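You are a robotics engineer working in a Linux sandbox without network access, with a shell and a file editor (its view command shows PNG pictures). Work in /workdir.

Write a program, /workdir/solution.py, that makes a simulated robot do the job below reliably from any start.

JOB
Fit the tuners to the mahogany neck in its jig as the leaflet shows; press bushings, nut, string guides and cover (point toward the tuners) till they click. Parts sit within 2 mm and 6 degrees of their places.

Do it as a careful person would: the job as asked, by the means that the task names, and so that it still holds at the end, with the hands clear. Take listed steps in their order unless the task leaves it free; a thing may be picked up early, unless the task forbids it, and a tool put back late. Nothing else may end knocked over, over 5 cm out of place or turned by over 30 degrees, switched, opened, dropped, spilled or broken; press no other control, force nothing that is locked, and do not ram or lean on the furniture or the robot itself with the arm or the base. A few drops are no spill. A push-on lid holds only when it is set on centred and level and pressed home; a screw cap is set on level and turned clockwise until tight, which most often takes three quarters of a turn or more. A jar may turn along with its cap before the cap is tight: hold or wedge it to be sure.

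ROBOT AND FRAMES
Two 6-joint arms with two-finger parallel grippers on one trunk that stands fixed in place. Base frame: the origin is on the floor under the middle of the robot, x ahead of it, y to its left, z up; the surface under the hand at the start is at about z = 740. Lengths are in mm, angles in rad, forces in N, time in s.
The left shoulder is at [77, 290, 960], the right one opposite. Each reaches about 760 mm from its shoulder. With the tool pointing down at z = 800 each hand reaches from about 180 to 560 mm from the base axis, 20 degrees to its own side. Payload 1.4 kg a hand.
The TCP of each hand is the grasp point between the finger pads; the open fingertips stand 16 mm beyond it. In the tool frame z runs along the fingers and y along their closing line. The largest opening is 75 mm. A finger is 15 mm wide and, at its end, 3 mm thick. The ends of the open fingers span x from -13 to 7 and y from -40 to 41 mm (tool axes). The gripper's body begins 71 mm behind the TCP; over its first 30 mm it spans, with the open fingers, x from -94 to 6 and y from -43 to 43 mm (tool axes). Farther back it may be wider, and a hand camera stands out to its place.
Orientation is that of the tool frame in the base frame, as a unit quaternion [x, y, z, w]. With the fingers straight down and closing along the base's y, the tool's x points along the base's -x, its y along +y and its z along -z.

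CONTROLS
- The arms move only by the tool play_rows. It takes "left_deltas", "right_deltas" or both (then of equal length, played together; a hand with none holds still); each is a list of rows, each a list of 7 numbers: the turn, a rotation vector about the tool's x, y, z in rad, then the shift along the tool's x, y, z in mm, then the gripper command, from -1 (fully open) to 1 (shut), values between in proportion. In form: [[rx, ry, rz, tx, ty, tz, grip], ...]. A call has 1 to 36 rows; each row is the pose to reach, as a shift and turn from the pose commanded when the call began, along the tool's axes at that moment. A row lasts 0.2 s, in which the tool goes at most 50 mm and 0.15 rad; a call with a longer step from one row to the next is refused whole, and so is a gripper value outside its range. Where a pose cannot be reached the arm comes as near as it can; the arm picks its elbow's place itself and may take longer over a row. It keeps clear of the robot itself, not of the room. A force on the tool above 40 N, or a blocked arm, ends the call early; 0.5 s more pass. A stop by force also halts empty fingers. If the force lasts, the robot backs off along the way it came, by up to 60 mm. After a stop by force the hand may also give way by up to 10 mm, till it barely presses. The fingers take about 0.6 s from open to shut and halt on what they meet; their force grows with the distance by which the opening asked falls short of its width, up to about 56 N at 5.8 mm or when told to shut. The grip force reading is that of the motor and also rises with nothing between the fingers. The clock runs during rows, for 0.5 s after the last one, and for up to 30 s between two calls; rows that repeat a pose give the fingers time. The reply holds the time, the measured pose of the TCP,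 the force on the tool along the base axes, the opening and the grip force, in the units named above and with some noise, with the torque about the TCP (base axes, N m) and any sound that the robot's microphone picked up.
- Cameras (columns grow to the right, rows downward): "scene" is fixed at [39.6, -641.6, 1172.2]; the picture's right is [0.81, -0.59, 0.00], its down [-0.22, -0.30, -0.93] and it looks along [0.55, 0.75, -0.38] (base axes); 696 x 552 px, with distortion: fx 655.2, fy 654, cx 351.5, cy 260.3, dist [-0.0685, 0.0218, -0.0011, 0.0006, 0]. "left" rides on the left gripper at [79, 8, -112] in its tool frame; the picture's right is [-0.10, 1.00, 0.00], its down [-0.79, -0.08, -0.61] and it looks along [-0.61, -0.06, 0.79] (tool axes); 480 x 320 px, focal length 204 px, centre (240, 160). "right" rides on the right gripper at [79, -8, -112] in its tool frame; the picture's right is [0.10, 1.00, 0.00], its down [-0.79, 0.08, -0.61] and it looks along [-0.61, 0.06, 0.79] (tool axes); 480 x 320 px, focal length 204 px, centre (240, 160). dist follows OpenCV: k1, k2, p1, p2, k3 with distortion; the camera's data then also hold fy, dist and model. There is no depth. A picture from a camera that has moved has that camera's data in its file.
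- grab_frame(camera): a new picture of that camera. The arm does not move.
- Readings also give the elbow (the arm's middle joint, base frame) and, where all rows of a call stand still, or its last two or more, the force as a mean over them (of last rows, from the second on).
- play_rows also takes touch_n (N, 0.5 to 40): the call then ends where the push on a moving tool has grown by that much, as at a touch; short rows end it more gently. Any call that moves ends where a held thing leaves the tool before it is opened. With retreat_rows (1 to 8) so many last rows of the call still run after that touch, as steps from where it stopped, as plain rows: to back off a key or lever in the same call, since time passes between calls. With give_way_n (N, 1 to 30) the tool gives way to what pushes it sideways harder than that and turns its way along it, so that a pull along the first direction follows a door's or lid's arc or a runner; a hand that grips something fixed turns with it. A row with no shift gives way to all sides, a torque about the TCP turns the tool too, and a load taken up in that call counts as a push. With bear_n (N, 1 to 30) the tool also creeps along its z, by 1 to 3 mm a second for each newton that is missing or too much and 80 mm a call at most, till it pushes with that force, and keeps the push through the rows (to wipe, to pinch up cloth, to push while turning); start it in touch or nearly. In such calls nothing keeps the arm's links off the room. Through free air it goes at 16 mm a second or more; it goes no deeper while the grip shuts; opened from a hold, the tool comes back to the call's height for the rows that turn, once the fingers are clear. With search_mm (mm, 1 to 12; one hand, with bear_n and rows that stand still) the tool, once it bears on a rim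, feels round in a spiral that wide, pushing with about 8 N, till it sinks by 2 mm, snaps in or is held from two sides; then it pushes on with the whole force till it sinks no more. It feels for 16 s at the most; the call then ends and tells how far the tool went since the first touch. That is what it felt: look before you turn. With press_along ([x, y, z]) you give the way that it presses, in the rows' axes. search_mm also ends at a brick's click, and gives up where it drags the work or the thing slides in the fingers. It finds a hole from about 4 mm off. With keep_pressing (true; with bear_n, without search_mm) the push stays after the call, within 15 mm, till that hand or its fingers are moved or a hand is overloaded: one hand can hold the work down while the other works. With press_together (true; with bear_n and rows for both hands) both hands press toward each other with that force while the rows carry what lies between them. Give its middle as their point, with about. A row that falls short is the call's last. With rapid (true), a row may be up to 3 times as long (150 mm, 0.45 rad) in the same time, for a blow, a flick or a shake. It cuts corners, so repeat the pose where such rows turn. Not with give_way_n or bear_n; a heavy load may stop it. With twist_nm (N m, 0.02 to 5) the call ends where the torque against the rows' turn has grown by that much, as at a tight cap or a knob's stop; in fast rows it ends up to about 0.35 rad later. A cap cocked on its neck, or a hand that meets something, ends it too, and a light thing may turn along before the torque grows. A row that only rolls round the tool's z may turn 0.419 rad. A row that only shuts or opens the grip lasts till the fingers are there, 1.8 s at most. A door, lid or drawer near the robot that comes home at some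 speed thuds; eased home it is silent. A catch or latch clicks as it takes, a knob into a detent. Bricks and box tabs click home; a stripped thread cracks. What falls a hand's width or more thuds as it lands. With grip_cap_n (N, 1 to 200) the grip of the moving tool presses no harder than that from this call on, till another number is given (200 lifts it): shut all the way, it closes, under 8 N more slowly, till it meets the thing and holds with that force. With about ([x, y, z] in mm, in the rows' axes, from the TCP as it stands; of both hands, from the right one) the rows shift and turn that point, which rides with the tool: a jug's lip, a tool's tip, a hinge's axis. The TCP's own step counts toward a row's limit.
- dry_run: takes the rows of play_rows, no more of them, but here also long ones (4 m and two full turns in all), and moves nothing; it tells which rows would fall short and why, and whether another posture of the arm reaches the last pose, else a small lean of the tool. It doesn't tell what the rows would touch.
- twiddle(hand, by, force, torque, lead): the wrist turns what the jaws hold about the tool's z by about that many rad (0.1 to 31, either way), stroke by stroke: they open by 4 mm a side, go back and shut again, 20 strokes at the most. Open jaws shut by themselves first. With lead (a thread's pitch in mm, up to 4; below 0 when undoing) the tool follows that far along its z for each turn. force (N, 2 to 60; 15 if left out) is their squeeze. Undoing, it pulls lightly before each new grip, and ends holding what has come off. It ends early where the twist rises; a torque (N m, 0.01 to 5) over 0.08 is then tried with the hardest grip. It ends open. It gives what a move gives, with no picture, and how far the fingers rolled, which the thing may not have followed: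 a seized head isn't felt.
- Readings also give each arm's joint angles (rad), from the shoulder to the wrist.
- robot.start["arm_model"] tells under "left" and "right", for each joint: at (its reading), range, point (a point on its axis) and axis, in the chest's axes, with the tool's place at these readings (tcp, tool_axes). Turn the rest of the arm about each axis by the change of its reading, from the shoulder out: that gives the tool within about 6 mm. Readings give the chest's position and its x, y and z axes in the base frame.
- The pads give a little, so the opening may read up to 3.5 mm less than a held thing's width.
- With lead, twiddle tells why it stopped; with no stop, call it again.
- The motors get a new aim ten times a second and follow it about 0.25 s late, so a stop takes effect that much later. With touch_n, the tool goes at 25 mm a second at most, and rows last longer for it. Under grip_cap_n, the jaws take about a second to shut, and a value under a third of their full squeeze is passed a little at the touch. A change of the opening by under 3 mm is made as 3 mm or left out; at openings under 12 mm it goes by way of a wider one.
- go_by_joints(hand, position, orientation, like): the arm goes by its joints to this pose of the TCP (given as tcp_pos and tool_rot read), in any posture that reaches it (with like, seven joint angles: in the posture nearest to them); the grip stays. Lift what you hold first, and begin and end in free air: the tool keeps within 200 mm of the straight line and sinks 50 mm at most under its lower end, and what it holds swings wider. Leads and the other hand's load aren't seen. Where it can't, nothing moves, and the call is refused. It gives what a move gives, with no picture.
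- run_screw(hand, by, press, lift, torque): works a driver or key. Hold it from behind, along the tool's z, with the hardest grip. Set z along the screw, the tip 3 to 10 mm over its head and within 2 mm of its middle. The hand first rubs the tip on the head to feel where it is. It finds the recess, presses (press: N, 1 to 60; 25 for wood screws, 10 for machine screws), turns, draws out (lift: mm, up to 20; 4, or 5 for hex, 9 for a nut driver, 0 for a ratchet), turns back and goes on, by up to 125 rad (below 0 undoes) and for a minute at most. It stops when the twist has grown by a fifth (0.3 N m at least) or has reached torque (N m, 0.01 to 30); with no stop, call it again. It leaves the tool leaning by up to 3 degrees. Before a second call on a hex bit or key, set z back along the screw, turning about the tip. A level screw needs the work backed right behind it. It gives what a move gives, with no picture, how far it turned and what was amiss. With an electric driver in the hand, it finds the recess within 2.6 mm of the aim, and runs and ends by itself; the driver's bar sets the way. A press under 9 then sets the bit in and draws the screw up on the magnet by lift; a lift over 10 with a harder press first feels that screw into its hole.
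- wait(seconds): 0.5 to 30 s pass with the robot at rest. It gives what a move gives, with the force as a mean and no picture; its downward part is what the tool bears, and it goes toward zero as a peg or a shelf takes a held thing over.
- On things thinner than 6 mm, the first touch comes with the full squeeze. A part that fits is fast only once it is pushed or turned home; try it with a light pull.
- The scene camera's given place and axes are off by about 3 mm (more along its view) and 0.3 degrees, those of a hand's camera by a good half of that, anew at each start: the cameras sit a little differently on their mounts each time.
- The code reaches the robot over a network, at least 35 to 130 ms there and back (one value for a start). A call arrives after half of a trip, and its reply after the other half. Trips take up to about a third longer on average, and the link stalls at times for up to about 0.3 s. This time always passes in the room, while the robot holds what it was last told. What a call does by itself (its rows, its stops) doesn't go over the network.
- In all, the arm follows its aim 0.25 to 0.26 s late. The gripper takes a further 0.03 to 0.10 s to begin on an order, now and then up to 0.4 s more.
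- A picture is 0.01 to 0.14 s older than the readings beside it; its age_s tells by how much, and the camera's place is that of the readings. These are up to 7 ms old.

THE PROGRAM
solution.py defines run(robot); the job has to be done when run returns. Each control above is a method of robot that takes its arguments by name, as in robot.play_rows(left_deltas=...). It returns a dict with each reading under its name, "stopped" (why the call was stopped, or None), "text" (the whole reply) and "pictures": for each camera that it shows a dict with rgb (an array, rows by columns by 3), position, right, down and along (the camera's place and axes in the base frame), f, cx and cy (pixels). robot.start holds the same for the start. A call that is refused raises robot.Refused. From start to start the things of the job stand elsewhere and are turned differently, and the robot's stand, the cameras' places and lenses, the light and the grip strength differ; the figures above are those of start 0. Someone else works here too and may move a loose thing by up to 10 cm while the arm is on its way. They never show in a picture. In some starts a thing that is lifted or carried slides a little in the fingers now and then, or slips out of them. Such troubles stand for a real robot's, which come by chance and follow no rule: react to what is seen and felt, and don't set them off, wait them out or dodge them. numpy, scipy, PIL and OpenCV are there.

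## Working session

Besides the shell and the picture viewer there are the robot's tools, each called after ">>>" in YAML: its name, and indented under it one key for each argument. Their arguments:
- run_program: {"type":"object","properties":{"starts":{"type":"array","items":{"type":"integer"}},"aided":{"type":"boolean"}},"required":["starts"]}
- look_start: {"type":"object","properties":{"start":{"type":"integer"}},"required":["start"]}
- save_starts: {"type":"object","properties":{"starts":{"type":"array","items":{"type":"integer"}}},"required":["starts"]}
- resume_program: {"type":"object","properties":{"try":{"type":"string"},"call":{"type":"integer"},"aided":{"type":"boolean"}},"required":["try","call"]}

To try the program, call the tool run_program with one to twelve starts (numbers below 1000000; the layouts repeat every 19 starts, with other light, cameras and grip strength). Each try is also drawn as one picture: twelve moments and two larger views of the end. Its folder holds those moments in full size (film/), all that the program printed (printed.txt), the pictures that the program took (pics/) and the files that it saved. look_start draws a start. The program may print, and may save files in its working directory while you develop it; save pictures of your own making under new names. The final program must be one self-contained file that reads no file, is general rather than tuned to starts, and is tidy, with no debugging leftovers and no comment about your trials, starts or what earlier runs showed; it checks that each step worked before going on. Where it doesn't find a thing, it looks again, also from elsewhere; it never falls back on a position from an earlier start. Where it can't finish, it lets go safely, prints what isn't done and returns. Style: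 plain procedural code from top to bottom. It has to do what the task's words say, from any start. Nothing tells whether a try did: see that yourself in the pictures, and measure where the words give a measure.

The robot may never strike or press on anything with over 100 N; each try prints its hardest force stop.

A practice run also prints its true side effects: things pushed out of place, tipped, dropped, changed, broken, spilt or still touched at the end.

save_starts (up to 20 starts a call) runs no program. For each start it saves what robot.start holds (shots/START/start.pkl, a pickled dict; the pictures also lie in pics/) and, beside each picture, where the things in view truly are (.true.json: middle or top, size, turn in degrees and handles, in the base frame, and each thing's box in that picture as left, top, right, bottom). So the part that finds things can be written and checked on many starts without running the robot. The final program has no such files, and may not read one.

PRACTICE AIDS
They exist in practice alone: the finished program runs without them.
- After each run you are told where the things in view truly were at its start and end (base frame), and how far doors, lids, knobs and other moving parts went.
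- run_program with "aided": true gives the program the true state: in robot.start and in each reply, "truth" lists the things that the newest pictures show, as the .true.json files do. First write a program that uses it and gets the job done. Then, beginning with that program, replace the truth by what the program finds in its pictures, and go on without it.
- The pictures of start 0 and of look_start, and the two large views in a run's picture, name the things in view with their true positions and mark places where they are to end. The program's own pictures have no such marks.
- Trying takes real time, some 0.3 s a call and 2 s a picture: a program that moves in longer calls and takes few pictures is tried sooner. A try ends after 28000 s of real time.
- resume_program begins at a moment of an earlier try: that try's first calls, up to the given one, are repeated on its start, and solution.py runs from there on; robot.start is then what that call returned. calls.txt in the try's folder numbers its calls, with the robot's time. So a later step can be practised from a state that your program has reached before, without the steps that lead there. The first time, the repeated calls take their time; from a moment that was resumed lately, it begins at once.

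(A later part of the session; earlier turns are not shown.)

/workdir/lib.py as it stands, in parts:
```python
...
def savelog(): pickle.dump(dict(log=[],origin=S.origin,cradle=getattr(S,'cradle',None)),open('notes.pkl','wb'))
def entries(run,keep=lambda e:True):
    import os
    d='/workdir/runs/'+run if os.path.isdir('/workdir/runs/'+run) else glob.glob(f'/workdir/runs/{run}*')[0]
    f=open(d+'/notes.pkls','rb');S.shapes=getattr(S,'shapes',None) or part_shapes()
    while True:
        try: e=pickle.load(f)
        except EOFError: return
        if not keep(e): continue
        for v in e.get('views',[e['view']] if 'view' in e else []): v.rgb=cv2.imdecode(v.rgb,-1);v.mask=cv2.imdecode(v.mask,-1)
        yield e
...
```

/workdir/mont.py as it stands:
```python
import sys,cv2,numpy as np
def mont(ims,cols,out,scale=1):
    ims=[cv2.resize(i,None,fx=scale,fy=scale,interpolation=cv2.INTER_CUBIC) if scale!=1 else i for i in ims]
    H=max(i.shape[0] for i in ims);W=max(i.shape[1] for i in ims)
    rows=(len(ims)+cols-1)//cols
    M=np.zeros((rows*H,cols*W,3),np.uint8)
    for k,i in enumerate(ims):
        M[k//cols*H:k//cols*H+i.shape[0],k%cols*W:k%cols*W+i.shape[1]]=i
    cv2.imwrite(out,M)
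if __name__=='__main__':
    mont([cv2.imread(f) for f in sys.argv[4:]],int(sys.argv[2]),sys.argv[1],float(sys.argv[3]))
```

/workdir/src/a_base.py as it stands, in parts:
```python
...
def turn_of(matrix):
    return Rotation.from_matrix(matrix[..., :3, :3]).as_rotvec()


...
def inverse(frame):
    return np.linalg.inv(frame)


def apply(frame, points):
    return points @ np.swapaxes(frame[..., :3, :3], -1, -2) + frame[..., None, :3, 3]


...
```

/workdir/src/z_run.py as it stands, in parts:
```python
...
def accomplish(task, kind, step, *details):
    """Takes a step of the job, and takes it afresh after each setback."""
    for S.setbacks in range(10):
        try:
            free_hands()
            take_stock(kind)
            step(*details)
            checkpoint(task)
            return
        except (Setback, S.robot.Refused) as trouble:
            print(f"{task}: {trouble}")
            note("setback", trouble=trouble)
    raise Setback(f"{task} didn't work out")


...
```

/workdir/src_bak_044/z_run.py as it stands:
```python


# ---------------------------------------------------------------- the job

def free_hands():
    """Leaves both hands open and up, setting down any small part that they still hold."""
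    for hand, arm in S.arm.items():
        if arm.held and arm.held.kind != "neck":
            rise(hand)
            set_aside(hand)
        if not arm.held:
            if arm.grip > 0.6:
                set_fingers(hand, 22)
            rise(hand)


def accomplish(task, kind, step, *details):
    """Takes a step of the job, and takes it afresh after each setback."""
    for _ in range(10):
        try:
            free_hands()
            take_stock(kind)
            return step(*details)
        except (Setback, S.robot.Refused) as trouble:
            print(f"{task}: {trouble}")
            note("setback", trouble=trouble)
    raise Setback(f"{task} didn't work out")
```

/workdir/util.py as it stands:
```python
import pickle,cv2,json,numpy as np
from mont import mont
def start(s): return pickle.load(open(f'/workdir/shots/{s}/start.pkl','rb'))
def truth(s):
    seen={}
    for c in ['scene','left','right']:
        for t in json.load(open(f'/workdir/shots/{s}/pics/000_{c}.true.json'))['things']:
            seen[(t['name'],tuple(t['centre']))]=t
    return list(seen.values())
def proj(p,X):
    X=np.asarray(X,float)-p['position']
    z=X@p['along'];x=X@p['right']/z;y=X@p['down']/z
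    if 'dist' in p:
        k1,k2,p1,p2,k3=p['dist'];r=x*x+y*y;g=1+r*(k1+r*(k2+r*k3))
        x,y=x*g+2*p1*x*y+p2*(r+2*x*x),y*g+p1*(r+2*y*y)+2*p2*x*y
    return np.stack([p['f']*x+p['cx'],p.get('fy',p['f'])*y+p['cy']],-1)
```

```bash
cd /workdir && grep -v 'nudge\|settle' runs/047_start9/log.txt | awk '/checkpoint/{print} /neck|carried|stopped|setback|shut/{ if ($1>560) print}' | cut -c1-210 | sed 's/views=//' | head -75
```

```text
86 checkpoint name=the survey
205 checkpoint name=a tuner
297 checkpoint name=a tuner
416 checkpoint name=a tuner
570 setback trouble=the near tuner won't go into its place
613 shut miss=[-0.2 -1.4  0.1  0.1  0.1  0.9] width=4.50
635 checkpoint name=a tuner
659 shut miss=[ 0.2  0.6  0.  -0.1 -0.2  0.1] width=4.50
680 checkpoint name=a tuner
704 shut miss=[-0.1  0.1  0.   0.5 -0.3  0.6] width=4.50
738 shut miss=[-0.3  0.3 -0.   0.2 -0.5  0.2] width=4.50
758 checkpoint name=a tuner
788 neck m145/76,m213/130,m201/157,m231/188 off=[119.5  -9.4  -6. ],[118.7  -9.4  -5.8],[117.7  -9.4  -5.6] neck=[  0.   -0.1   0.3 120.   -9.3 764.3] jig=[ 0.   0.   0.1  0.4  0.1 -0. ] truth_=[([661.0, 
788 neckgrip choice=[90.  0. 27.] cost=2.64
795 shut miss=[-0.  -0.3 -0.1  1.3  0.1  1.9] width=45.80
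796 carried m81/55 change=[ 0.1  0.7  0.1  0.5  0.2 -0.8] off=[120.1  -9.3  -6.8],[118.7  -9.3  -6. ],[117.1  -9.3  -5. ] roll=0.65
798 carried m72/57 change=[ 0.1  0.5  0.1  0.3 -0.5 -1.5] off=[122.4  -9.2  -6.3],[120.2  -9.2  -4.9],[117.6  -9.2  -3.5] roll=0.82
800 carried m81/52 change=[ 0.1 -0.2  0.1 -0.4 -1.  -1.5] off=[115.4  -8.6   5. ],[113.   -8.7   8.3],[110.3  -8.7  12.1] roll=2.34
802 carried m113/52 change=[ 0.  -0.2  0.  -0.7 -0.8 -1.4] off=[97.2 -7.3 44.5],[97.6 -7.3 46.3],[98.  -7.3 48.4] roll=-0.06
804 carried m128/55 change=[ 0.  -0.1  0.  -1.  -0.8 -0.9] off=[-0.9 -0.6 43.3],[-0.5 -0.6 43.6],[-0.  -0.6 44. ] roll=-0.26
807 carried m125/52,m284/176 change=[-0.4 -0.6 -0.5 -2.7 -1.1  1.8] off=[-3.3 -1.1 45.1],[-0.9 -1.1 43.9],[ 1.8 -1.1 42.6] roll=-0.79
810 carried m109/40,m244/172 change=[ 0.1  0.  -0.1 -0.8 -0.4 -1.1] off=[ 0.6  0.3 35.2],[ 0.1  0.3 35.9],[-0.5  0.3 36.7] roll=-0.63
813 carried m106/39,m255/181 change=[-0.  -0.   0.  -0.  -0.6 -0. ] off=[ 2.6 -0.3 33.1],[ 2.1 -0.3 33.6],[ 1.5 -0.3 34.1] roll=-0.95
816 carried m112/44,m229/156 change=[-0.   0.   0.1 -0.  -0.5 -0. ] off=[ 1.5  0.2 29. ],[-0.3  0.2 29.9],[-2.4  0.2 30.8] roll=-0.49
819 carried m114/46,m221/151 change=[-0.  -0.1  0.  -0.3 -0.6 -0.2] off=[ 0.9 -0.5 28.8],[-0.5 -0.5 29.5],[-2.1 -0.5 30.3] roll=-0.44
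822 carried m112/44,m223/152 change=[ 0.  -0.2 -0.1 -0.5 -0.8 -0.7] off=[-0.6 -0.3 27.9],[-1.1 -0.3 29. ],[-1.5 -0.3 30.3] roll=-0.59
825 carried m115/48,m222/151 change=[-0.   0.  -0.1 -0.6 -0.6 -0.2] off=[-1.3 -1.8 29.9],[-0.4 -1.8 29.6],[ 0.6 -1.8 29.2] roll=-0.79
828 carried m110/42,m212/140 change=[ 0.  -0.  -0.  -0.4 -0.5 -0.3] off=[-0.9 -0.9 29.4],[-0.2 -0.9 29.5],[ 0.6 -0.9 29.6] roll=-0.75
831 carried m115/52,m209/138 change=[-0.1  0.   0.1  0.  -0.5  0.5] off=[-0.5 -2.4 24.8],[ 1.  -2.4 22.2],[ 2.8 -2.4 19.2] roll=-0.63
834 carried m118/54,m204/133 change=[-0.2 -0.1  0.1  0.2 -0.5  0.8] off=[ 1.3 -0.1 24. ],[ 1.8 -0.1 21.9],[ 2.4 -0.1 19.5] roll=-0.71
837 carried m110/48,m189/120 change=[-0.3 -0.1  0.1  0.1 -0.1  1.2] off=[ 2.2  0.5 23.4],[ 1.6  0.5 20.6],[ 1.1  0.5 17.4] roll=-0.70
840 carried m117/51,m199/132 change=[-0.2 -0.  -0.1 -0.9 -0.1  0.5] off=[-1.4  0.2 25.9],[-1.2  0.2 23.2],[-0.9  0.2 20. ] roll=-0.28
843 carried m121/53,m211/145 change=[-0.  -0.1 -0.2 -1.2 -0.3 -0.3] off=[-2.7  1.6 27. ],[-2.6  1.6 28.3],[-2.5  1.6 29.9] roll=-0.44
846 carried m121/53,m215/146 change=[-0.  -0.  -0.1 -0.7 -0.5 -0.1] off=[-2.1  1.5 28. ],[-2.   1.5 29.3],[-2.   1.5 30.8] roll=-0.61
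849 carried m111/43,m215/142 change=[-0.1  0.1 -0.  -0.4 -0.5  0.3] off=[ 1.  -0.6 29.5],[-0.1 -0.6 30.7],[-1.4 -0.6 32.1] roll=-1.05
852 carried m114/47,m210/136 change=[ 0.  -0.  -0.  -0.2 -0.3 -0.1] off=[-1.4 -1.2 30.5],[-0.5 -1.2 30.9],[ 0.4 -1.2 31.3] roll=-0.98
855 carried m110/43,m216/144 change=[-0.1  0.1  0.   0.  -0.4  0.3] off=[-2.1 -1.5 30.8],[-0.7 -1.5 30.9],[ 0.9 -1.5 31. ] roll=-0.81
858 carried m110/42,m219/150 change=[-0.  -0.1  0.   0.  -0.4  0.1] off=[-0.  0. 32.],[ 0.4  0.  31.4],[ 0.9  0.  30.7] roll=-0.96
861 carried m107/44,m209/142 change=[ 0.   0.  -0.  -0.4 -0.4 -0.5] off=[ 3.1 -0.1 27.8],[ 2.2 -0.1 26.7],[ 1.2 -0.1 25.4] roll=-1.18
864 carried m124/61,m218/149 change=[-0.2  0.1  0.1  0.2 -0.3  1. ] off=[ 2.5 -0.7 24.7],[ 1.7 -0.7 22.1],[ 0.7 -0.8 19. ] roll=-0.75
867 carried m116/55,m198/128 change=[-0.4 -0.   0.1  0.2 -0.1  1.8] off=[ 3.7 -0.1 23.5],[ 2.4 -0.1 19.6],[ 0.9 -0.1 15.3] roll=-0.75
870 carried m106/41,m223/149 change=[-0.1 -0.4 -0.2 -1.1 -0.3  0.2] off=[ 3.4  1.1 32.1],[ 2.5  1.1 30.3],[ 1.6  1.1 28.4] roll=-1.58
873 carried m109/43,m213/140 change=[ 0.   0.2 -0.1 -0.8 -0.4 -0.3] off=[ 0.4  1.3 29.3],[ 0.7  1.3 29.5],[ 1.1  1.3 29.7] roll=-1.13
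876 carried m124/55,m210/141 change=[-0.   0.1 -0.  -0.4 -0.4 -0. ] off=[-5.4  0.9 26. ],[-4.3  0.9 27.1],[-3.   0.8 28.4] roll=0.12
879 carried m117/49,m202/129 change=[-0.   0.1 -0.  -0.1 -0.5 -0. ] off=[-1.8 -0.1 27.3],[-2.5 -0.1 28.9],[-3.2 -0.1 30.7] roll=-0.22
882 carried m104/39,m210/140 change=[-0.1 -0.1  0.   0.1 -0.8  0.3] off=[ 1.4 -2.3 32.9],[ 1.5 -2.3 31.6],[ 1.5 -2.3 30.2] roll=-1.38
885 carried m108/42,m211/138 change=[-0.  -0.1 -0.  -0.1 -0.4  0. ] off=[ 0.3 -1.5 31.6],[ 0.2 -1.5 31.1],[-0.  -1.5 30.4] roll=-1.11
888 carried m111/43,m205/134 change=[ 0.   0.1 -0.  -0.3 -0.4 -0.3] off=[-0.3 -1.4 31.7],[ 0.1 -1.4 31.1],[ 0.5 -1.4 30.5] roll=-1.06
891 carried m121/55,m199/132 change=[ 0.   0.1 -0.1 -0.6 -0.3 -0.4] off=[-1.9 -0.4 25.9],[-1.3 -0.4 25.8],[-0.7 -0.5 25.8] roll=-0.46
894 carried m114/54,m202/129 change=[-0.1  0.  -0.  -0.4 -0.2  0.3] off=[ 0.7 -1.5 23.6],[ 2.  -1.5 21.5],[ 3.4 -1.6 19.2] roll=-0.97
897 carried m118/57,m199/126 change=[-0.1  0.  -0.  -0.4 -0.3  0.1] off=[ 1.2 -0.3 23.4],[ 1.7 -0.3 21. ],[ 2.3 -0.4 18.2] roll=-0.85
900 carried m113/48,m196/124 change=[-0.  -0.1 -0.1 -0.5 -0.1  0. ] off=[-1.1  0.6 30. ],[-0.5  0.6 28.3],[ 0.2  0.5 26.5] roll=-0.64
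903 carried m112/47,m205/136 change=[-0.1  0.  -0.1 -0.5 -0.2  0.2] off=[-0.3  2.4 28.3],[-0.8  2.4 29.5],[-1.3  2.4 30.9] roll=-0.63
906 carried m114/47,m203/134 change=[-0.   0.2 -0.  -0.3 -0.2  0.1] off=[-0.6  1.4 28.5],[-1.1  1.4 29.6],[-1.6  1.4 30.8] roll=-0.56
909 carried m109/42,m211/137 change=[-0.1  0.   0.  -0.1 -0.3  0.8] off=[ 0.7 -0.1 30.4],[-0.8 -0.1 30.2],[-2.5 -0.1 29.9] roll=-0.55
912 carried m115/50,m191/124 change=[ 0.1 -0.1 -0.1 -0.6 -0.8 -1. ] off=[ 0.5  0.4 23.3],[ 0.2  0.4 25.3],[-0.2  0.3 27.6] roll=-0.70
915 carried m118/56,m187/117 change=[ 0.  -0.1 -0.  -0.2 -0.4 -0.2] off=[ 1.8 -1.5 23. ],[ 2.  -1.5 22. ],[ 2.2 -1.5 20.7] roll=-0.91
918 carried m121/58,m197/128 change=[-0.1  0.1  0.1  0.2 -0.3  0.8] off=[-0.2 -2.9 24.2],[ 0.6 -2.9 20.2],[ 1.5 -2.9 15.7] roll=-0.38
921 carried m104/40,m203/133 change=[-0.  -0.3 -0.  -0.2 -0.3  0.3] off=[ 1.8 -0.4 31.2],[ 1.8 -0.4 29.6],[ 1.8 -0.4 27.9] roll=-1.25
924 carried m121/53,m204/135 change=[ 0.   0.1 -0.  -0.4 -0.3 -0.1] off=[-3.5  0.1 28.4],[-2.   0.1 28.1],[-0.3  0.1 27.9] roll=-0.31
927 carried m112/46,m196/124 change=[-0.  -0.  -0.  -0.4 -0.4  0.1] off=[-0.7  0.7 29.2],[-0.9  0.7 29. ],[-1.2  0.7 28.8] roll=-0.59
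930 carried m112/46,m201/129 change=[-0.   0.1 -0.  -0.3 -0.4 -0.1] off=[-0.6  1.  29.3],[-0.8  1.  29.2],[-1.   1.  29.1] roll=-0.53
933 carried m102/35,m201/128 change=[ 0.   0.1 -0.  -0.3 -0.1 -0.3] off=[ 0.2  1.3 29.8],[-0.5  1.3 29.8],[-1.2  1.3 29.9] roll=-0.56
936 carried m107/41,m222/150 change=[-0.2  0.1  0.1  0.1 -0.4  0.8] off=[ 1.1  0.7 31.1],[-0.3  0.7 30.4],[-1.9  0.7 29.7] roll=-0.61
939 carried m116/49,m211/139 change=[ 0.   0.1 -0.  -0.4 -0.2 -0.1] off=[ 1.9  1.5 30.3],[ 0.2  1.4 30.9],[-1.7  1.4 31.6] roll=-0.64
942 carried m108/45,m212/141 change=[ 0.   0.2  0.  -0.1 -0.2 -0.2] off=[ 1.9  0.1 26.7],[ 1.9  0.1 26.9],[ 1.9  0.1 27.2] roll=-0.82
945 carried m115/53,m205/136 change=[-0.1  0.1  0.  -0.1 -0.4  0.3] off=[ 1.7 -0.6 23.5],[ 1.7 -0.6 22.9],[ 1.7 -0.6 22.1] roll=-0.48
948 carried m115/54,m195/123 change=[-0.3 -0.1  0.1  0.3 -0.2  1.5] off=[ 2.9 -0.8 22.1],[ 2.4 -0.8 19.4],[ 1.8 -0.8 16.4] roll=-0.51
951 carried m91/34,m133/60 change=[-0.4  0.3  0.2  1.2 -0.1  1.8] off=[ 6.  -0.8 18.1],[ 5.  -0.8 14.8],[ 3.9 -0.9 11.1] roll=-0.56
954 carried m104/49,m138/65 change=[-0.2 -0.4  0.   0.1 -0.1  1.2] off=[ 7.3 -0.8 18.3],[ 6.9 -0.8 14.4],[ 6.6 -0.8  9.9] roll=-1.37
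957 carried m102/48,m134/64 change=[-0.3 -0.2  0.1  0.3 -0.   1.4] off=[ 7.9 -0.5 17.7],[ 7.2 -0.5 14. ],[ 6.4 -0.6  9.8] roll=-1.90
960 carried m99/47,m142/72 change=[-0.3 -0.2  0.   0.2 -0.3  1.3] off=[ 8.2 -0.7 17.7],[ 7.1 -0.7 14.1],[ 5.9 -0.7 10. ] roll=-2.20
963 carried m85/41,m134/61 change=[-0.2 -0.1  0.1  0.3 -0.   1.3] off=[ 9.3 -0.5 16.5],[ 7.2 -0.5 13.3],[ 4.7 -0.5  9.7] roll=-2.27
966 carried m81/44,m125/53 change=[-0.2 -0.1  0.1  0.4 -0.   1.3] off=[ 9.7 -0.4 15.9],[ 7.2 -0.5 12.8],[ 4.3 -0.5  9.1] roll=-2.22
969 carried m79/42,m119/48 change=[-0.2 -0.1  0.1  0.2  0.   1. ] off=[10.2 -0.6 15.7],[ 7.3 -0.6 12.3],[ 4.  -0.7  8.3] roll=-2.33
```

```bash
cd /workdir && cat > t11.py <<'E'
import sys;from lib import *
run=sys.argv[1];lo=int(sys.argv[2]);hi=int(sys.argv[3]);step=int(sys.argv[4]) if len(sys.argv)>4 else 1
import json
for k,e in enumerate(entries(run,lambda e:lo<=e['call']<=hi and e['what'] in('carried','neck'))):
    T={t['name']:t for t in e['truth']}
    if k==0: print(T.get('mahogany neck'),T.get('neck jig'));
    if k%step: continue
    n=T.get('mahogany neck');tn=[t for t in e['truth'] if 'side tuner' in t['name']]
    c=np.mean([t['centre'] for t in tn],0) if len(tn)==6 else np.full(3,np.nan)
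    N=inverse(e['body']['jig'])@e['body']['neck'];m=apply(N,np.array([[0,236.6,13.]]))[0]
    print(e['call'],'est',m.round(1),np.degrees(turn_of(N)).round(1),'true',n and n['centre'],n and n.get('tilt'),n and n.get('yaw',n.get('turned')),'tuners',c.round(1),[t.get('tilt') for t in tn])
E
python t11.py 047_start9 780 1000 3; grep -v 'nudge\|settle' runs/047_start9/log.txt | grep seated | cut -c1-150
```

```text
{'name': 'mahogany neck', 'centre': [661.0, 160.0, 777.0], 'size': [618.0, 78.0, 27.0], 'yaw': -90.0, 'tilt': 0, 'foot_top_z': [764.0, 791.0]} None
788 est [118.7 227.1 777.5] [ 0.  -0.1  0.2] true [661.0, 160.0, 777.0] 0 -90.0 tuners [542.5 -69.2 777. ] [0, 0, 0, 0, 0, 0]
800 est [113.7 227.7 791.4] [0.7 2.3 0.6] true [655.0, 160.0, 790.0] 2 -90.0 tuners [542.5 -69.2 777. ] [0, 0, 0, 0, 0, 0]
807 est [ -1.3 235.6 827.3] [-0.3 -0.8 -0.5] true [541.0, 168.0, 827.0] 1 -91.0 tuners [542.5 -69.2 777. ] [0, 0, 0, 0, 0, 0]
816 est [ -0.3 236.7 813.1] [ 0.2 -0.5  0.4] true [541.0, 169.0, 813.0] 0 -90.0 tuners [542.5 -69.2 777. ] [0, 0, 0, 0, 0, 0]
825 est [ -0.7 234.8 812.9] [-0.1 -0.8 -0.2] true [541.0, 166.0, 813.0] 1 -90.0 tuners [542.5 -69.2 777. ] [0, 0, 0, 0, 0, 0]
834 est [  1.6 236.6 805.4] [-0.5 -0.7 -0.1] true [543.0, 167.0, 805.0] 1 -91.0 tuners [542.5 -69.2 777. ] [0, 0, 0, 0, 0, 0]
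843 est [ -2.7 238.2 811.5] [ 0.3 -0.4 -0. ] true [539.0, 169.0, 811.0] 1 -90.0 tuners [542.5 -69.2 777. ] [0, 0, 0, 0, 0, 0]
852 est [ -0.8 235.3 814.1] [ 0.1 -1.  -0.2] true [541.0, 166.0, 814.0] 1 -91.0 tuners [542.5 -69.2 777. ] [0, 0, 0, 0, 0, 0]
861 est [  2.  236.6 810. ] [-0.2 -1.2  0.2] true [544.0, 168.0, 809.0] 1 -90.0 tuners [542.5 -69.2 777. ] [0, 0, 0, 0, 0, 0]
870 est [  2.3 237.7 813.8] [-0.4 -1.6  0.2] true [544.0, 170.0, 813.0] 1 -90.0 tuners [542.5 -69.2 777. ] [0, 0, 0, 0, 0, 0]
879 est [ -2.5 236.4 812.1] [ 0.4 -0.2  0.1] true [539.0, 167.0, 812.0] 1 -90.0 tuners [542.5 -69.2 777. ] [0, 0, 0, 0, 0, 0]
888 est [ -0.2 235.2 814.5] [-0.1 -1.1 -0.1] true [541.0, 166.0, 814.0] 1 -91.0 tuners [542.5 -69.2 777. ] [0, 0, 0, 0, 0, 0]
897 est [  1.5 236.4 804.5] [-0.5 -0.9 -0.1] true [543.0, 166.0, 804.0] 2 -91.0 tuners [542.5 -69.2 777. ] [0, 0, 0, 0, 0, 0]
906 est [ -1.2 238.  812.8] [ 0.2 -0.6  0.1] true [540.0, 169.0, 812.0] 1 -90.0 tuners [542.5 -69.2 777. ] [0, 0, 0, 0, 0, 0]
915 est [  1.8 235.1 805.3] [-0.2 -0.9 -0. ] true [543.0, 164.0, 805.0] 1 -91.0 tuners [542.5 -69.2 777. ] [0, 0, 0, 0, 0, 0]
924 est [ -2.2 236.8 811.5] [-0.1 -0.3 -0.3] true [539.0, 167.0, 811.0] 1 -91.0 tuners [542.5 -69.2 777. ] [0, 0, 0, 0, 0, 0]
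933 est [ -0.5 237.9 813.1] [ 0.  -0.6  0.2] true [541.0, 168.0, 812.0] 1 -90.0 tuners [542.5 -69.2 777. ] [0, 0, 0, 0, 0, 0]
942 est [  1.7 236.7 810.2] [ 0.  -0.8 -0. ] true [544.0, 168.0, 809.0] 1 -90.0 tuners [542.5 -69.2 777. ] [0, 0, 0, 0, 0, 0]
951 est [  5.  235.9 798.3] [-0.7 -0.6  0.2] true [546.0, 166.0, 799.0] 3 -91.0 tuners [542.3 -69.8 777.3] [0, 0, 5, 0, 0, 4]
960 est [  6.7 236.1 797.6] [-0.8 -2.2  0.3] true [548.0, 166.0, 798.0] 3 -91.0 tuners [542.5 -69.8 777.3] [0, 0, 6, 0, 0, 4]
969 est [  7.  236.2 795.8] [-0.8 -2.3  0.7] true [548.0, 166.0, 798.0] 3 -91.0 tuners [542.5 -69.8 777.5] [0, 0, 6, 0, 0, 4]
978 est [  7.4 235.9 795. ] [-1.1 -2.6  0.7] true [549.0, 166.0, 798.0] 3 -91.0 tuners [542.8 -69.8 777.3] [0, 0, 7, 0, 0, 5]
987 est [  7.  236.1 792.4] [-0.7 -1.7  1. ] true [550.0, 166.0, 798.0] 3 -92.0 tuners [542.8 -69.8 777.5] [0, 0, 7, 0, 0, 5]
767 seated part=<far tuner [ 21.8 -39.7 759.6] t1 c0.60 e0.39> off=[-0.5 -0.8  1.2 -0.1  0.2  0.3]
767 seated part=<near tuner [-20.5 -40.3 759.9] t3 c0.86 e0.39> off=[-3.4 -0.1 -2.4 -0.4 -0.3  0.6]
767 seated part=<far tuner [ 21.2  -0.3 759.8] t2 c0.63 e0.39> off=[ 1.2 -1.2 -0.2 -0.6 -0.4  0.5]
767 seated part=<near tuner [-20.1  -0.2 760.2] t3 c0.85 e0.41> off=[-2.5 -0.7 -1.2  0.1 -0.2  0.9]
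767 seated part=<far tuner [ 21.2  40.3 760.2] t1 c0.56 e0.38> off=[-0.4 -0.5  0.6 -0.6  0.2  0.9]
767 seated part=<near tuner [-20.6  40.  760.5] t2 c0.77 e0.41> off=[-2.2 -0.3 -1.6 -0.4 -0.   1.2]Traceback (most recent call last):
  File "/workdir/t11.py", line 4, in <module>
    for k,e in enumerate(entries(run,lambda e:lo<=e['call']<=hi and e['what'] in('carried','neck'))):
               ~~~~~~~~~^^^^^^^^^^^^^^^^^^^^^^^^^^^^^^^^^^^^^^^^^^^^^^^^^^^^^^^^^^^^^^^^^^^^^^^^^^^^
  File "/workdir/lib.py", line 108, in entries
    try: e=pickle.load(f)
           ~~~~~~~~~~~^^^
AttributeError: Can't get attribute 'Refused' on <module '__main__' from '/workdir/t11.py'>
```

```bash
cd /workdir && sed -i 's/note("setback", trouble=trouble)/note("setback", trouble=str(trouble))/' src/z_run.py && sed -i 's/^def entries(run,keep=lambda e:True):/class Refused(Exception): pass\ndef entries(run,keep=lambda e:True):/' lib.py && grep nudge runs/047_start9/log.txt | awk '$1>806 && $1<915' | cut -c1-130; grep -v 'nudge\|settle' runs/047_start9/log.txt | awk '$1>969 && $1<1130' | cut -c1-180 | sed 's/views=//' | awk 'NR%3==1 || !/carried/'
```

```text
808 nudge ask=0,35,0,-22,7,7 cmd=0,54,0,-22,11,7 got=0,25,2,-17,11,11
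811 nudge ask=1,12,0,-6,0,1 cmd=1,12,0,-6,0,1 got=2,7,2,-16,2,0
814 nudge ask=0,2,6,0,0,0 cmd=0,2,9,0,0,0 got=0,3,6,-3,1,5
817 nudge ask=0,0,0,-2,-5,-4 cmd=0,0,0,-4,-12,-8 got=2,2,0,0,-3,0
820 nudge ask=-4,0,0,-2,-8,-6 cmd=-9,0,0,-2,-8,-6 got=-5,0,0,0,-2,-4
823 nudge ask=-4,0,0,-4,-8,-1 cmd=-4,0,0,-4,-8,-1 got=-2,0,0,-6,-9,-5
826 nudge ask=-4,0,0,0,-1,0 cmd=-4,0,0,0,-1,0 got=-2,0,0,2,0,0
829 nudge ask=-3,26,0,-18,-2,0 cmd=-3,28,0,-18,-2,0 got=0,22,2,-24,-10,0
832 nudge ask=0,4,3,0,11,0 cmd=0,4,4,0,21,0 got=-5,0,2,-4,3,-3
835 nudge ask=3,3,3,0,8,0 cmd=6,3,3,0,8,0 got=4,6,0,-3,2,3
838 nudge ask=6,-28,0,27,11,-2 cmd=10,-52,-3,26,-9,-2 got=3,-14,0,19,0,0
841 nudge ask=5,-18,0,9,13,0 cmd=5,-18,0,9,13,0 got=3,-18,0,19,18,-2
844 nudge ask=2,-2,0,-8,0,5 cmd=2,-2,0,-19,0,12 got=2,-1,0,-2,0,-1
847 nudge ask=2,0,0,-7,0,5 cmd=2,0,0,-7,0,5 got=5,-2,0,-8,5,10
850 nudge ask=-4,0,1,0,-8,-4 cmd=-10,0,1,0,-13,-12 got=-5,0,0,0,-9,-7
853 nudge ask=-3,0,0,0,0,0 cmd=-3,0,0,0,0,0 got=-2,0,0,-2,0,-3
856 nudge ask=-3,0,1,0,0,4 cmd=-3,0,1,0,0,9 got=-3,0,0,-2,0,3
859 nudge ask=0,31,0,-18,0,2 cmd=0,49,0,-21,0,2 got=0,17,2,-19,-2,5
862 nudge ask=0,16,0,-1,-1,-3 cmd=0,16,0,-1,-3,-11 got=-2,12,1,-7,-5,0
865 nudge ask=0,6,0,0,3,-8 cmd=0,6,0,0,13,-8 got=0,9,0,-9,0,0
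868 nudge ask=5,-32,0,33,12,-7 cmd=11,-62,-1,29,7,6 got=4,-33,-3,25,12,-3
871 nudge ask=5,-3,0,14,4,0 cmd=5,-3,0,14,4,0 got=5,0,2,7,6,-5
874 nudge ask=3,-3,0,6,1,6 cmd=3,-3,0,6,1,10 got=3,0,-2,21,1,1
877 nudge ask=0,-2,0,-15,1,6 cmd=0,-2,0,-25,1,6 got=4,-3,0,-7,7,9
880 nudge ask=-3,0,0,-8,-7,0 cmd=-7,0,0,-8,-16,0 got=-5,0,0,-18,-8,0
883 nudge ask=-4,0,0,10,0,-3 cmd=-4,0,0,20,0,-11 got=0,-2,2,7,-2,0
886 nudge ask=-3,0,0,4,0,-3 cmd=-3,0,0,4,0,-3 got=-2,0,0,0,0,-3
889 nudge ask=-3,29,0,-16,0,0 cmd=-3,47,0,-27,0,0 got=-2,14,1,-5,-2,-2
892 nudge ask=-2,19,0,-18,0,0 cmd=-2,19,0,-18,0,0 got=-2,15,2,-28,-5,-2
895 nudge ask=0,2,0,8,7,0 cmd=0,2,0,18,10,0 got=-1,2,0,0,0,2
898 nudge ask=4,-27,0,28,10,0 cmd=10,-61,0,21,4,0 got=5,-26,-2,30,3,0
901 nudge ask=4,-5,0,3,9,3 cmd=4,-5,0,3,9,10 got=2,-5,0,7,14,0
904 nudge ask=5,-2,0,0,0,6 cmd=5,-2,0,0,0,6 got=1,2,0,1,2,3
907 nudge ask=3,-2,0,0,0,4 cmd=3,-2,0,0,0,4 got=4,-2,0,0,0,7
910 nudge ask=0,27,0,-21,0,-5 cmd=0,47,0,-31,0,-13 got=0,14,2,-17,3,-5
913 nudge ask=-3,16,0,-11,-10,0 cmd=-10,16,0,-11,-16,0 got=-2,14,0,-19,-12,2
972 carried m74/38,m118/46 change=[-0.2 -0.2  0.1  0.4  0.   1.2] off=[10.5 -0.7 15.7],[ 7.5 -0.8 12. ],[ 4.  -0.8  7.8] roll=-2.37
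981 carried m43/29,m108/39 change=[-0.2 -0.1  0.1  0.7 -0.1  1.1] off=[11.3 -0.9 15.7],[ 7.6 -1.  10.6],[ 3.4 -1.1  4.8] roll=-2.54
989   >> play_rows stopped in row 2 (left hand): the arm was blocked (hand on something outside); the commanded pose is now the measured one
1013 neck m156/31,m172/5,m98/41,m74/44 off=[10.7 -0.3 10.6],[ 6.8 -0.3  8.4],[ 2.3 -0.4  5.9] neck=[ -0.5  -1.8   0.9  11.8   0.7 780.9] jig=[-0.   0.   0.   1.   0.9  0. ] t
1013 setback trouble=the neck doesn't lie true
1035 neck m101/46,m81/45,m141/20,m149/7 off=[11.2 -0.4 10.7],[ 7.3 -0.5  8.5],[ 2.9 -0.5  6. ] neck=[ -0.5  -2.1   0.9  12.2   0.3 781. ] jig=[-0.   0.   0.   1.   0.7  0. ] 
1035 neckgrip choice=[90.  0. 12.] cost=0.44
1043 shut miss=[  1.2   1.1   0.   -2.7   2.8 -10.3] width=46.20
1044 carried m92/9 change=[-0.4  0.2 -0.  -0.3  1.4 -0.1] off=[10.8  1.  10.6],[6.8 0.9 6.8],[2.4 0.8 2.6] roll=-1.83
1050 carried m95/14 change=[ 0.   0.5 -0.  -0.3 -0.2 -0.5] off=[ 9.2  3.1 45.8],[ 6.9  3.1 45.3],[ 4.2  3.1 44.7] roll=0.97
1058 carried m88/16,m74/20 change=[-0.   0.1  0.1  0.3 -0.1 -0.2] off=[-0.7 -0.1 32.6],[-0.3 -0.1 33.5],[ 0.2 -0.1 34.5] roll=0.44
1067 carried m89/17,m84/27 change=[-0.  -0.   0.   0.1 -0.1 -0.2] off=[ 2.1 -0.4 31.4],[ 1.1 -0.4 31. ],[ 0.  -0.4 30.6] roll=-0.40
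1076 carried m88/16,m87/30 change=[ 0.  -0.1  0.  -0.  -0.1 -0.2] off=[ 2.6 -0.  31. ],[ 0.7 -0.  30.7],[-1.5 -0.  30.4] roll=-0.29
1085 carried m80/13,m72/12 change=[ 0.   0.2 -0.1 -0.4  0.2 -0.3] off=[ 1.1 -1.5 17. ],[ 1.7 -1.5 16.3],[ 2.5 -1.5 15.5] roll=-0.35
1094 carried m65/18,m82/20 change=[-0.  -0.1  0.  -0.  -0.  -0.1] off=[ 2.3 -0.2 13.4],[ 2.5 -0.2 13.7],[ 2.7 -0.2 14.1] roll=-0.59
1103 carried m62/19,m81/18 change=[-0.  -0.2  0.   0.1 -0.1  0.1] off=[ 3.7  0.8 11.7],[ 3.1  0.8 11.3],[ 2.3  0.8 10.7] roll=-1.38
1112 carried m58/12,m77/14 change=[-0.   0.1  0.   0.2  0.1  0.3] off=[7.2 0.7 8.1],[6.5 0.7 8. ],[5.8 0.7 7.9] roll=-1.43
1121 carried m50/11,m81/18 change=[-0.   0.1  0.   0.3 -0.   0.2] off=[8.9 0.4 7. ],[8.  0.4 6.1],[7.  0.4 5.2] roll=-1.70
1124 setback trouble=row 1 steps farther than a row can; nothing moved
```

```bash
cd /workdir && for s in 0 2 3; do echo == $s; grep -v 'nudge\|settle' runs/047_start$s/log.txt | awk '/neckgrip/{on=1} /name=mounted/{on=0} on' | sed 's/views=//; s/change=\[[^]]*\]//; s/jig=.*truth_=//' | cut -c1-170 | awk '{$3="";print}' | tail -28; done
```

```text
== 0
656 carried  off=[-1.9 -0.6 5.5],[-0.2 -0.7 4.7],[ 1.7 -0.7 3.7] roll=0.76
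659 carried  off=[-1.4 -0.5 3.8],[-0.8 -0.5 2.5],[-0.2 -0.5 1. ] roll=0.59
662 carried  off=[-1.3 -0.3 4. ],[-0.9 -0.3 2.4],[-0.4 -0.3 0.5] roll=0.68
665 carried  off=[-1.2 -0.4 3.9],[-0.8 -0.4 2.4],[-0.4 -0.4 0.6] roll=0.49
668 carried  off=[-1.3 -0.5 4.3],[-0.8 -0.6 2.4],[-0.2 -0.6 0.3] roll=0.63
671 carried  off=[-1.1 -0.3 4.1],[-0.8 -0.3 2.2],[-0.5 -0.3 0.1] roll=0.63
674 carried  off=[-1.1 -0. 4.3],[-1. -0. 2.2],[-0.7 -0.1 -0.1] roll=0.67
677 carried  off=[-1.1 -0.1 4.2],[-1.1 -0.1 2.4],[-1. -0.1 0.2] roll=0.76
680 carried  off=[-0.7 0.2 3.8],[-0.9 0.2 2.4],[-1.1 0.2 0.9] roll=0.59
706 neck  off=[0.5 2. 0.7],[0.3 2. 0.7],[0.1 2. 0.8] neck=[ 0. 0.3 0. 0.8 1.6 771. ] [([493.0, 222.0, 783.0], 0, [770.0, 7
706 setback  neck doesn't lie true
727 neck  off=[0.9 2.1 0.1],[0.7 2.1 0.1],[0.4 2.1 0.1] neck=[ 0. 0.2 0. 1. 1.7 770.4] [([493.0, 222.0, 783.0], 0, [770.0, 7
727 neckgrip  5. 3.] cost=0.02
735 shut  0.1 0.1 -0. -0.6 0.2 -2.5] width=47.00
736 carried  off=[ 0.9 2.3 -0. ],[0.8 2.3 0.3],[0.8 2.3 0.8] roll=-0.40
738 carried  off=[1.1 2.4 0.9],[0.8 2.4 0.7],[0.5 2.4 0.5] roll=-0.28
741 carried  off=[1. 2.5 0.3],[0.6 2.5 0.6],[0.1 2.5 1. ] roll=0.03
744 carried  off=[0.3 1.4 1.4],[-0.9 1.3 0.9],[-2.1 1.3 0.4] roll=0.63
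747 carried  off=[-0.7 0.8 1.9],[-2.3 0.8 1.5],[-4.3 0.8 1.1] roll=1.31
750 carried  off=[-1. -0.2 4.1],[-0.4 -0.2 3.7],[ 0.4 -0.2 3.1] roll=1.59
753 carried  off=[-1.1 -0.7 3.4],[-0. -0.7 3.7],[ 1.3 -0.7 4.1] roll=1.81
756 carried  off=[-1.1 -0.6 3.3],[-0.1 -0.6 3.9],[ 1.2 -0.6 4.5] roll=1.95
759 carried  off=[-1. -0.5 3.1],[ 0.5 -0.5 3.8],[ 2.3 -0.6 4.6] roll=2.05
762 carried  off=[-0.4 -0.4 1.5],[ 1.4 -0.4 1.5],[ 3.6 -0.4 1.4] roll=0.68
765 carried  off=[-0.9 -0.6 2.6],[-0.8 -0.6 1.9],[-0.7 -0.6 1. ] roll=0.58
768 carried  off=[-0.7 -0.5 2.7],[-0.8 -0.5 1.9],[-0.9 -0.5 1. ] roll=0.28
793 neck  off=[-0.2 0.6 0.4],[-0.5 0.6 0.7],[-0.8 0.6 1. ] neck=[ 0.1 0.2 0.1 0. 0.4 770.7] [([492.0, 220.0, 783.0], 0,
793 checkpoint  neck
== 2
511 carried  off=[-3.7 0.3 42.4],[-1.2 0.3 44. ],[ 1.7 0.3 45.8] roll=0.40
514 carried  off=[ 0.8 -1.9 35.1],[-0.1 -1.9 34.4],[-1.2 -1.9 33.5] roll=-0.53
517 carried  off=[-0.8 -0.5 29.2],[-0.9 -0.5 30.2],[-1. -0.5 31.3] roll=-0.44
520 carried  off=[-2.2 -0.5 29.7],[-0.7 -0.5 30. ],[ 1. -0.5 30.4] roll=-0.49
523 carried  off=[ 0.4 0.1 30.4],[ 0.2 0.1 29.7],[-0. 0.1 29. ] roll=-0.39
526 carried  off=[-0.8 2. 16.5],[-2.3 2. 18.3],[-3.9 2. 20.4] roll=0.39
529 carried  off=[ 0.9 -1.3 9.5],[ 1.3 -1.3 8.9],[ 1.8 -1.3 8.2] roll=-0.01
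532 carried  off=[ 0.2 -0.3 8. ],[ 0.5 -0.3 7.5],[ 0.8 -0.3 7. ] roll=-0.10
535 carried  off=[ 0.6 -0.6 5.4],[ 1. -0.6 4.3],[ 1.5 -0.6 3.1] roll=-0.10
538 carried  off=[ 0.3 -0.9 5.8],[ 0.7 -0.9 4.1],[ 1.2 -0.9 2.1] roll=-0.00
541 carried  off=[ 0.3 -0.4 4.8],[ 0.7 -0.4 3.3],[ 1.3 -0.4 1.7] roll=-0.02
544 carried  off=[ 0.2 -0.2 4.4],[ 0.7 -0.2 3.2],[ 1.3 -0.2 1.9] roll=0.05
547 carried  off=[0.5 0. 4.2],[0.8 0. 2.9],[1.1 0. 1.5] roll=0.06
572 neck  off=[-0.4 1.7 0.9],[0.2 1.7 1. ],[1. 1.7 1.2] neck=[ 0. 0.5 -0.1 -0.3 1.5 771.2] [([343.0, 71.0, 783.0], 0, [770.0
572 setback  neck doesn't lie true
593 neck  off=[-0.5 2. 0.3],[0.4 2. 0.5],[1.4 2. 0.7] neck=[ 0. 0.4 -0.2 -0.4 1.8 770.6] [([343.0, 71.0, 783.0], 0, [770.0
593 neckgrip  5. 0.] cost=0.00
601 shut  0.1 0. -0.1 -0.7 0.2 -0.8] width=46.30
602 carried  off=[0.1 2.2 0.2],[0.7 2.2 0.5],[1.3 2.2 0.9] roll=0.24
604 carried  off=[-0.1 2.5 0. ],[0.7 2.5 0.8],[1.6 2.5 1.8] roll=0.04
607 carried  off=[ 0.1 2.3 -0.4],[0.7 2.3 0.7],[1.4 2.3 1.9] roll=0.07
610 carried  off=[-1. 1.9 0.2],[-0.6 1.9 1.5],[-0.2 1.9 2.9] roll=0.79
613 carried  off=[-0.3 1.2 0.6],[-0.3 1.2 2.7],[-0.3 1.2 5. ] roll=0.98
616 carried  off=[-0. 0.6 0.9],[0. 0.6 2.8],[0.1 0.6 5. ] roll=0.86
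619 carried  off=[-0.2 0.1 1.7],[0.1 0.1 2.8],[0.3 0.1 4.2] roll=0.81
622 carried  off=[-0.1 0.4 -0.4],[-0.3 0.4 1.2],[-0.6 0.4 2.9] roll=0.97
647 neck  off=[-0.6 0.4 0.4],[-0.7 0.4 0.9],[-0.8 0.4 1.6] neck=[ 0.1 0.5 0.1 -0.4 0.2 770.7] [([342.0, 70.0, 783.0], 0,
647 checkpoint  neck
== 3
660 carried  off=[115. 10.6 -6.8],[121.7 10.5 -5.9],[129.3 10.4 -4.7] roll=0.38
662 carried  off=[115.9 10.3 -6.5],[122.1 10.2 -5.1],[129.1 10.1 -3.4] roll=0.62
664 carried  off=[109.7 10.6 10.4],[116.5 10.5 13.2],[124.1 10.4 16.5] roll=1.89
666 carried  off=[94. 9.1 48. ],[93.3 9.1 47.6],[92.5 9.1 47.1] roll=-0.24
668 carried  off=[-0.7 0.5 43.4],[-0.5 0.5 44.3],[-0.3 0.5 45.4] roll=0.19
671 carried  off=[-2.9 -0.1 45.5],[-0.9 -0.1 44.9],[ 1.4 -0.1 44.2] roll=-0.23
674 carried  off=[ 1.4 -0.4 35. ],[ 1.8 -0.4 34.5],[ 2.3 -0.4 33.9] roll=-0.61
677 carried  off=[ 2.1 -0.8 31.2],[ 0.7 -0.8 30.5],[-0.8 -0.8 29.6] roll=-0.05
680 carried  off=[ 0.3 -0.7 29.5],[-0.2 -0.7 30. ],[-0.8 -0.7 30.6] roll=0.13
683 carried  off=[-0.5 -0.6 19.8],[ 0.2 -0.6 20.5],[ 1. -0.6 21.4] roll=0.15
686 carried  off=[-1.4 -0.7 8.2],[-0.3 -0.7 9.2],[ 0.9 -0.7 10.3] roll=0.65
689 carried  off=[-0.5 -0.9 7.9],[ 0.3 -0.9 8.6],[ 1.1 -0.9 9.4] roll=0.53
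692 carried  off=[-0.2 -0.5 4.4],[-0.2 -0.5 3.9],[-0.3 -0.5 3.3] roll=0.31
695 carried  off=[-0.1 -0.6 4.7],[-0.2 -0.6 3.8],[-0.4 -0.6 2.8] roll=0.22
720 neck  off=[0.3 1.6 0.3],[0.4 1.6 0.6],[0.6 1.6 1. ] neck=[ 0.1 0.2 -0.1 0.5 1.3 770.6] [([443.0, 221.0, 783.0], 0, [770.0, 7
720 setback  neck doesn't lie true
741 neck  off=[0.4 1.9 0.2],[0.6 1.9 0.5],[0.9 1.9 0.8] neck=[ 0.1 0. -0.1 0.6 1.7 770.5] [([443.0, 221.0, 783.0], 0, [770.0, 7
741 neckgrip  5. 0.] cost=0.00
749 shut  0.1 0.2 -0.1 0.5 -0.2 -1.5] width=46.20
750 carried  off=[0.8 1.9 0.6],[0.8 1.9 0.6],[0.8 1.9 0.6] roll=0.25
752 carried  off=[0.9 2.1 0.1],[1. 2.1 1. ],[1.3 2.1 2. ] roll=-0.29
755 carried  off=[ 0.9 2. -0.5],[0.9 2. 0.7],[1. 2. 2.1] roll=-0.09
758 carried  off=[-0.1 1.3 -0.3],[0. 1.3 0.8],[0.2 1.3 2.1] roll=0.42
761 carried  off=[0.3 0.4 1.7],[-0.9 0.4 2. ],[-2.2 0.4 2.5] roll=0.82
764 carried  off=[0.2 0.2 2.3],[-0.6 0.2 2.6],[-1.5 0.2 2.9] roll=0.67
767 carried  off=[0.2 0.2 0.5],[-0.4 0.2 1.2],[-1.1 0.2 1.9] roll=0.52
792 neck  off=[-0.2 0.6 -0. ],[-1.1 0.6 0.4],[-2.1 0.6 1. ] neck=[ 0.1 0.3 0.2 -0. 0.5 770.3] [([441.0, 220.0, 783.0], 0,
792 checkpoint  neck
```

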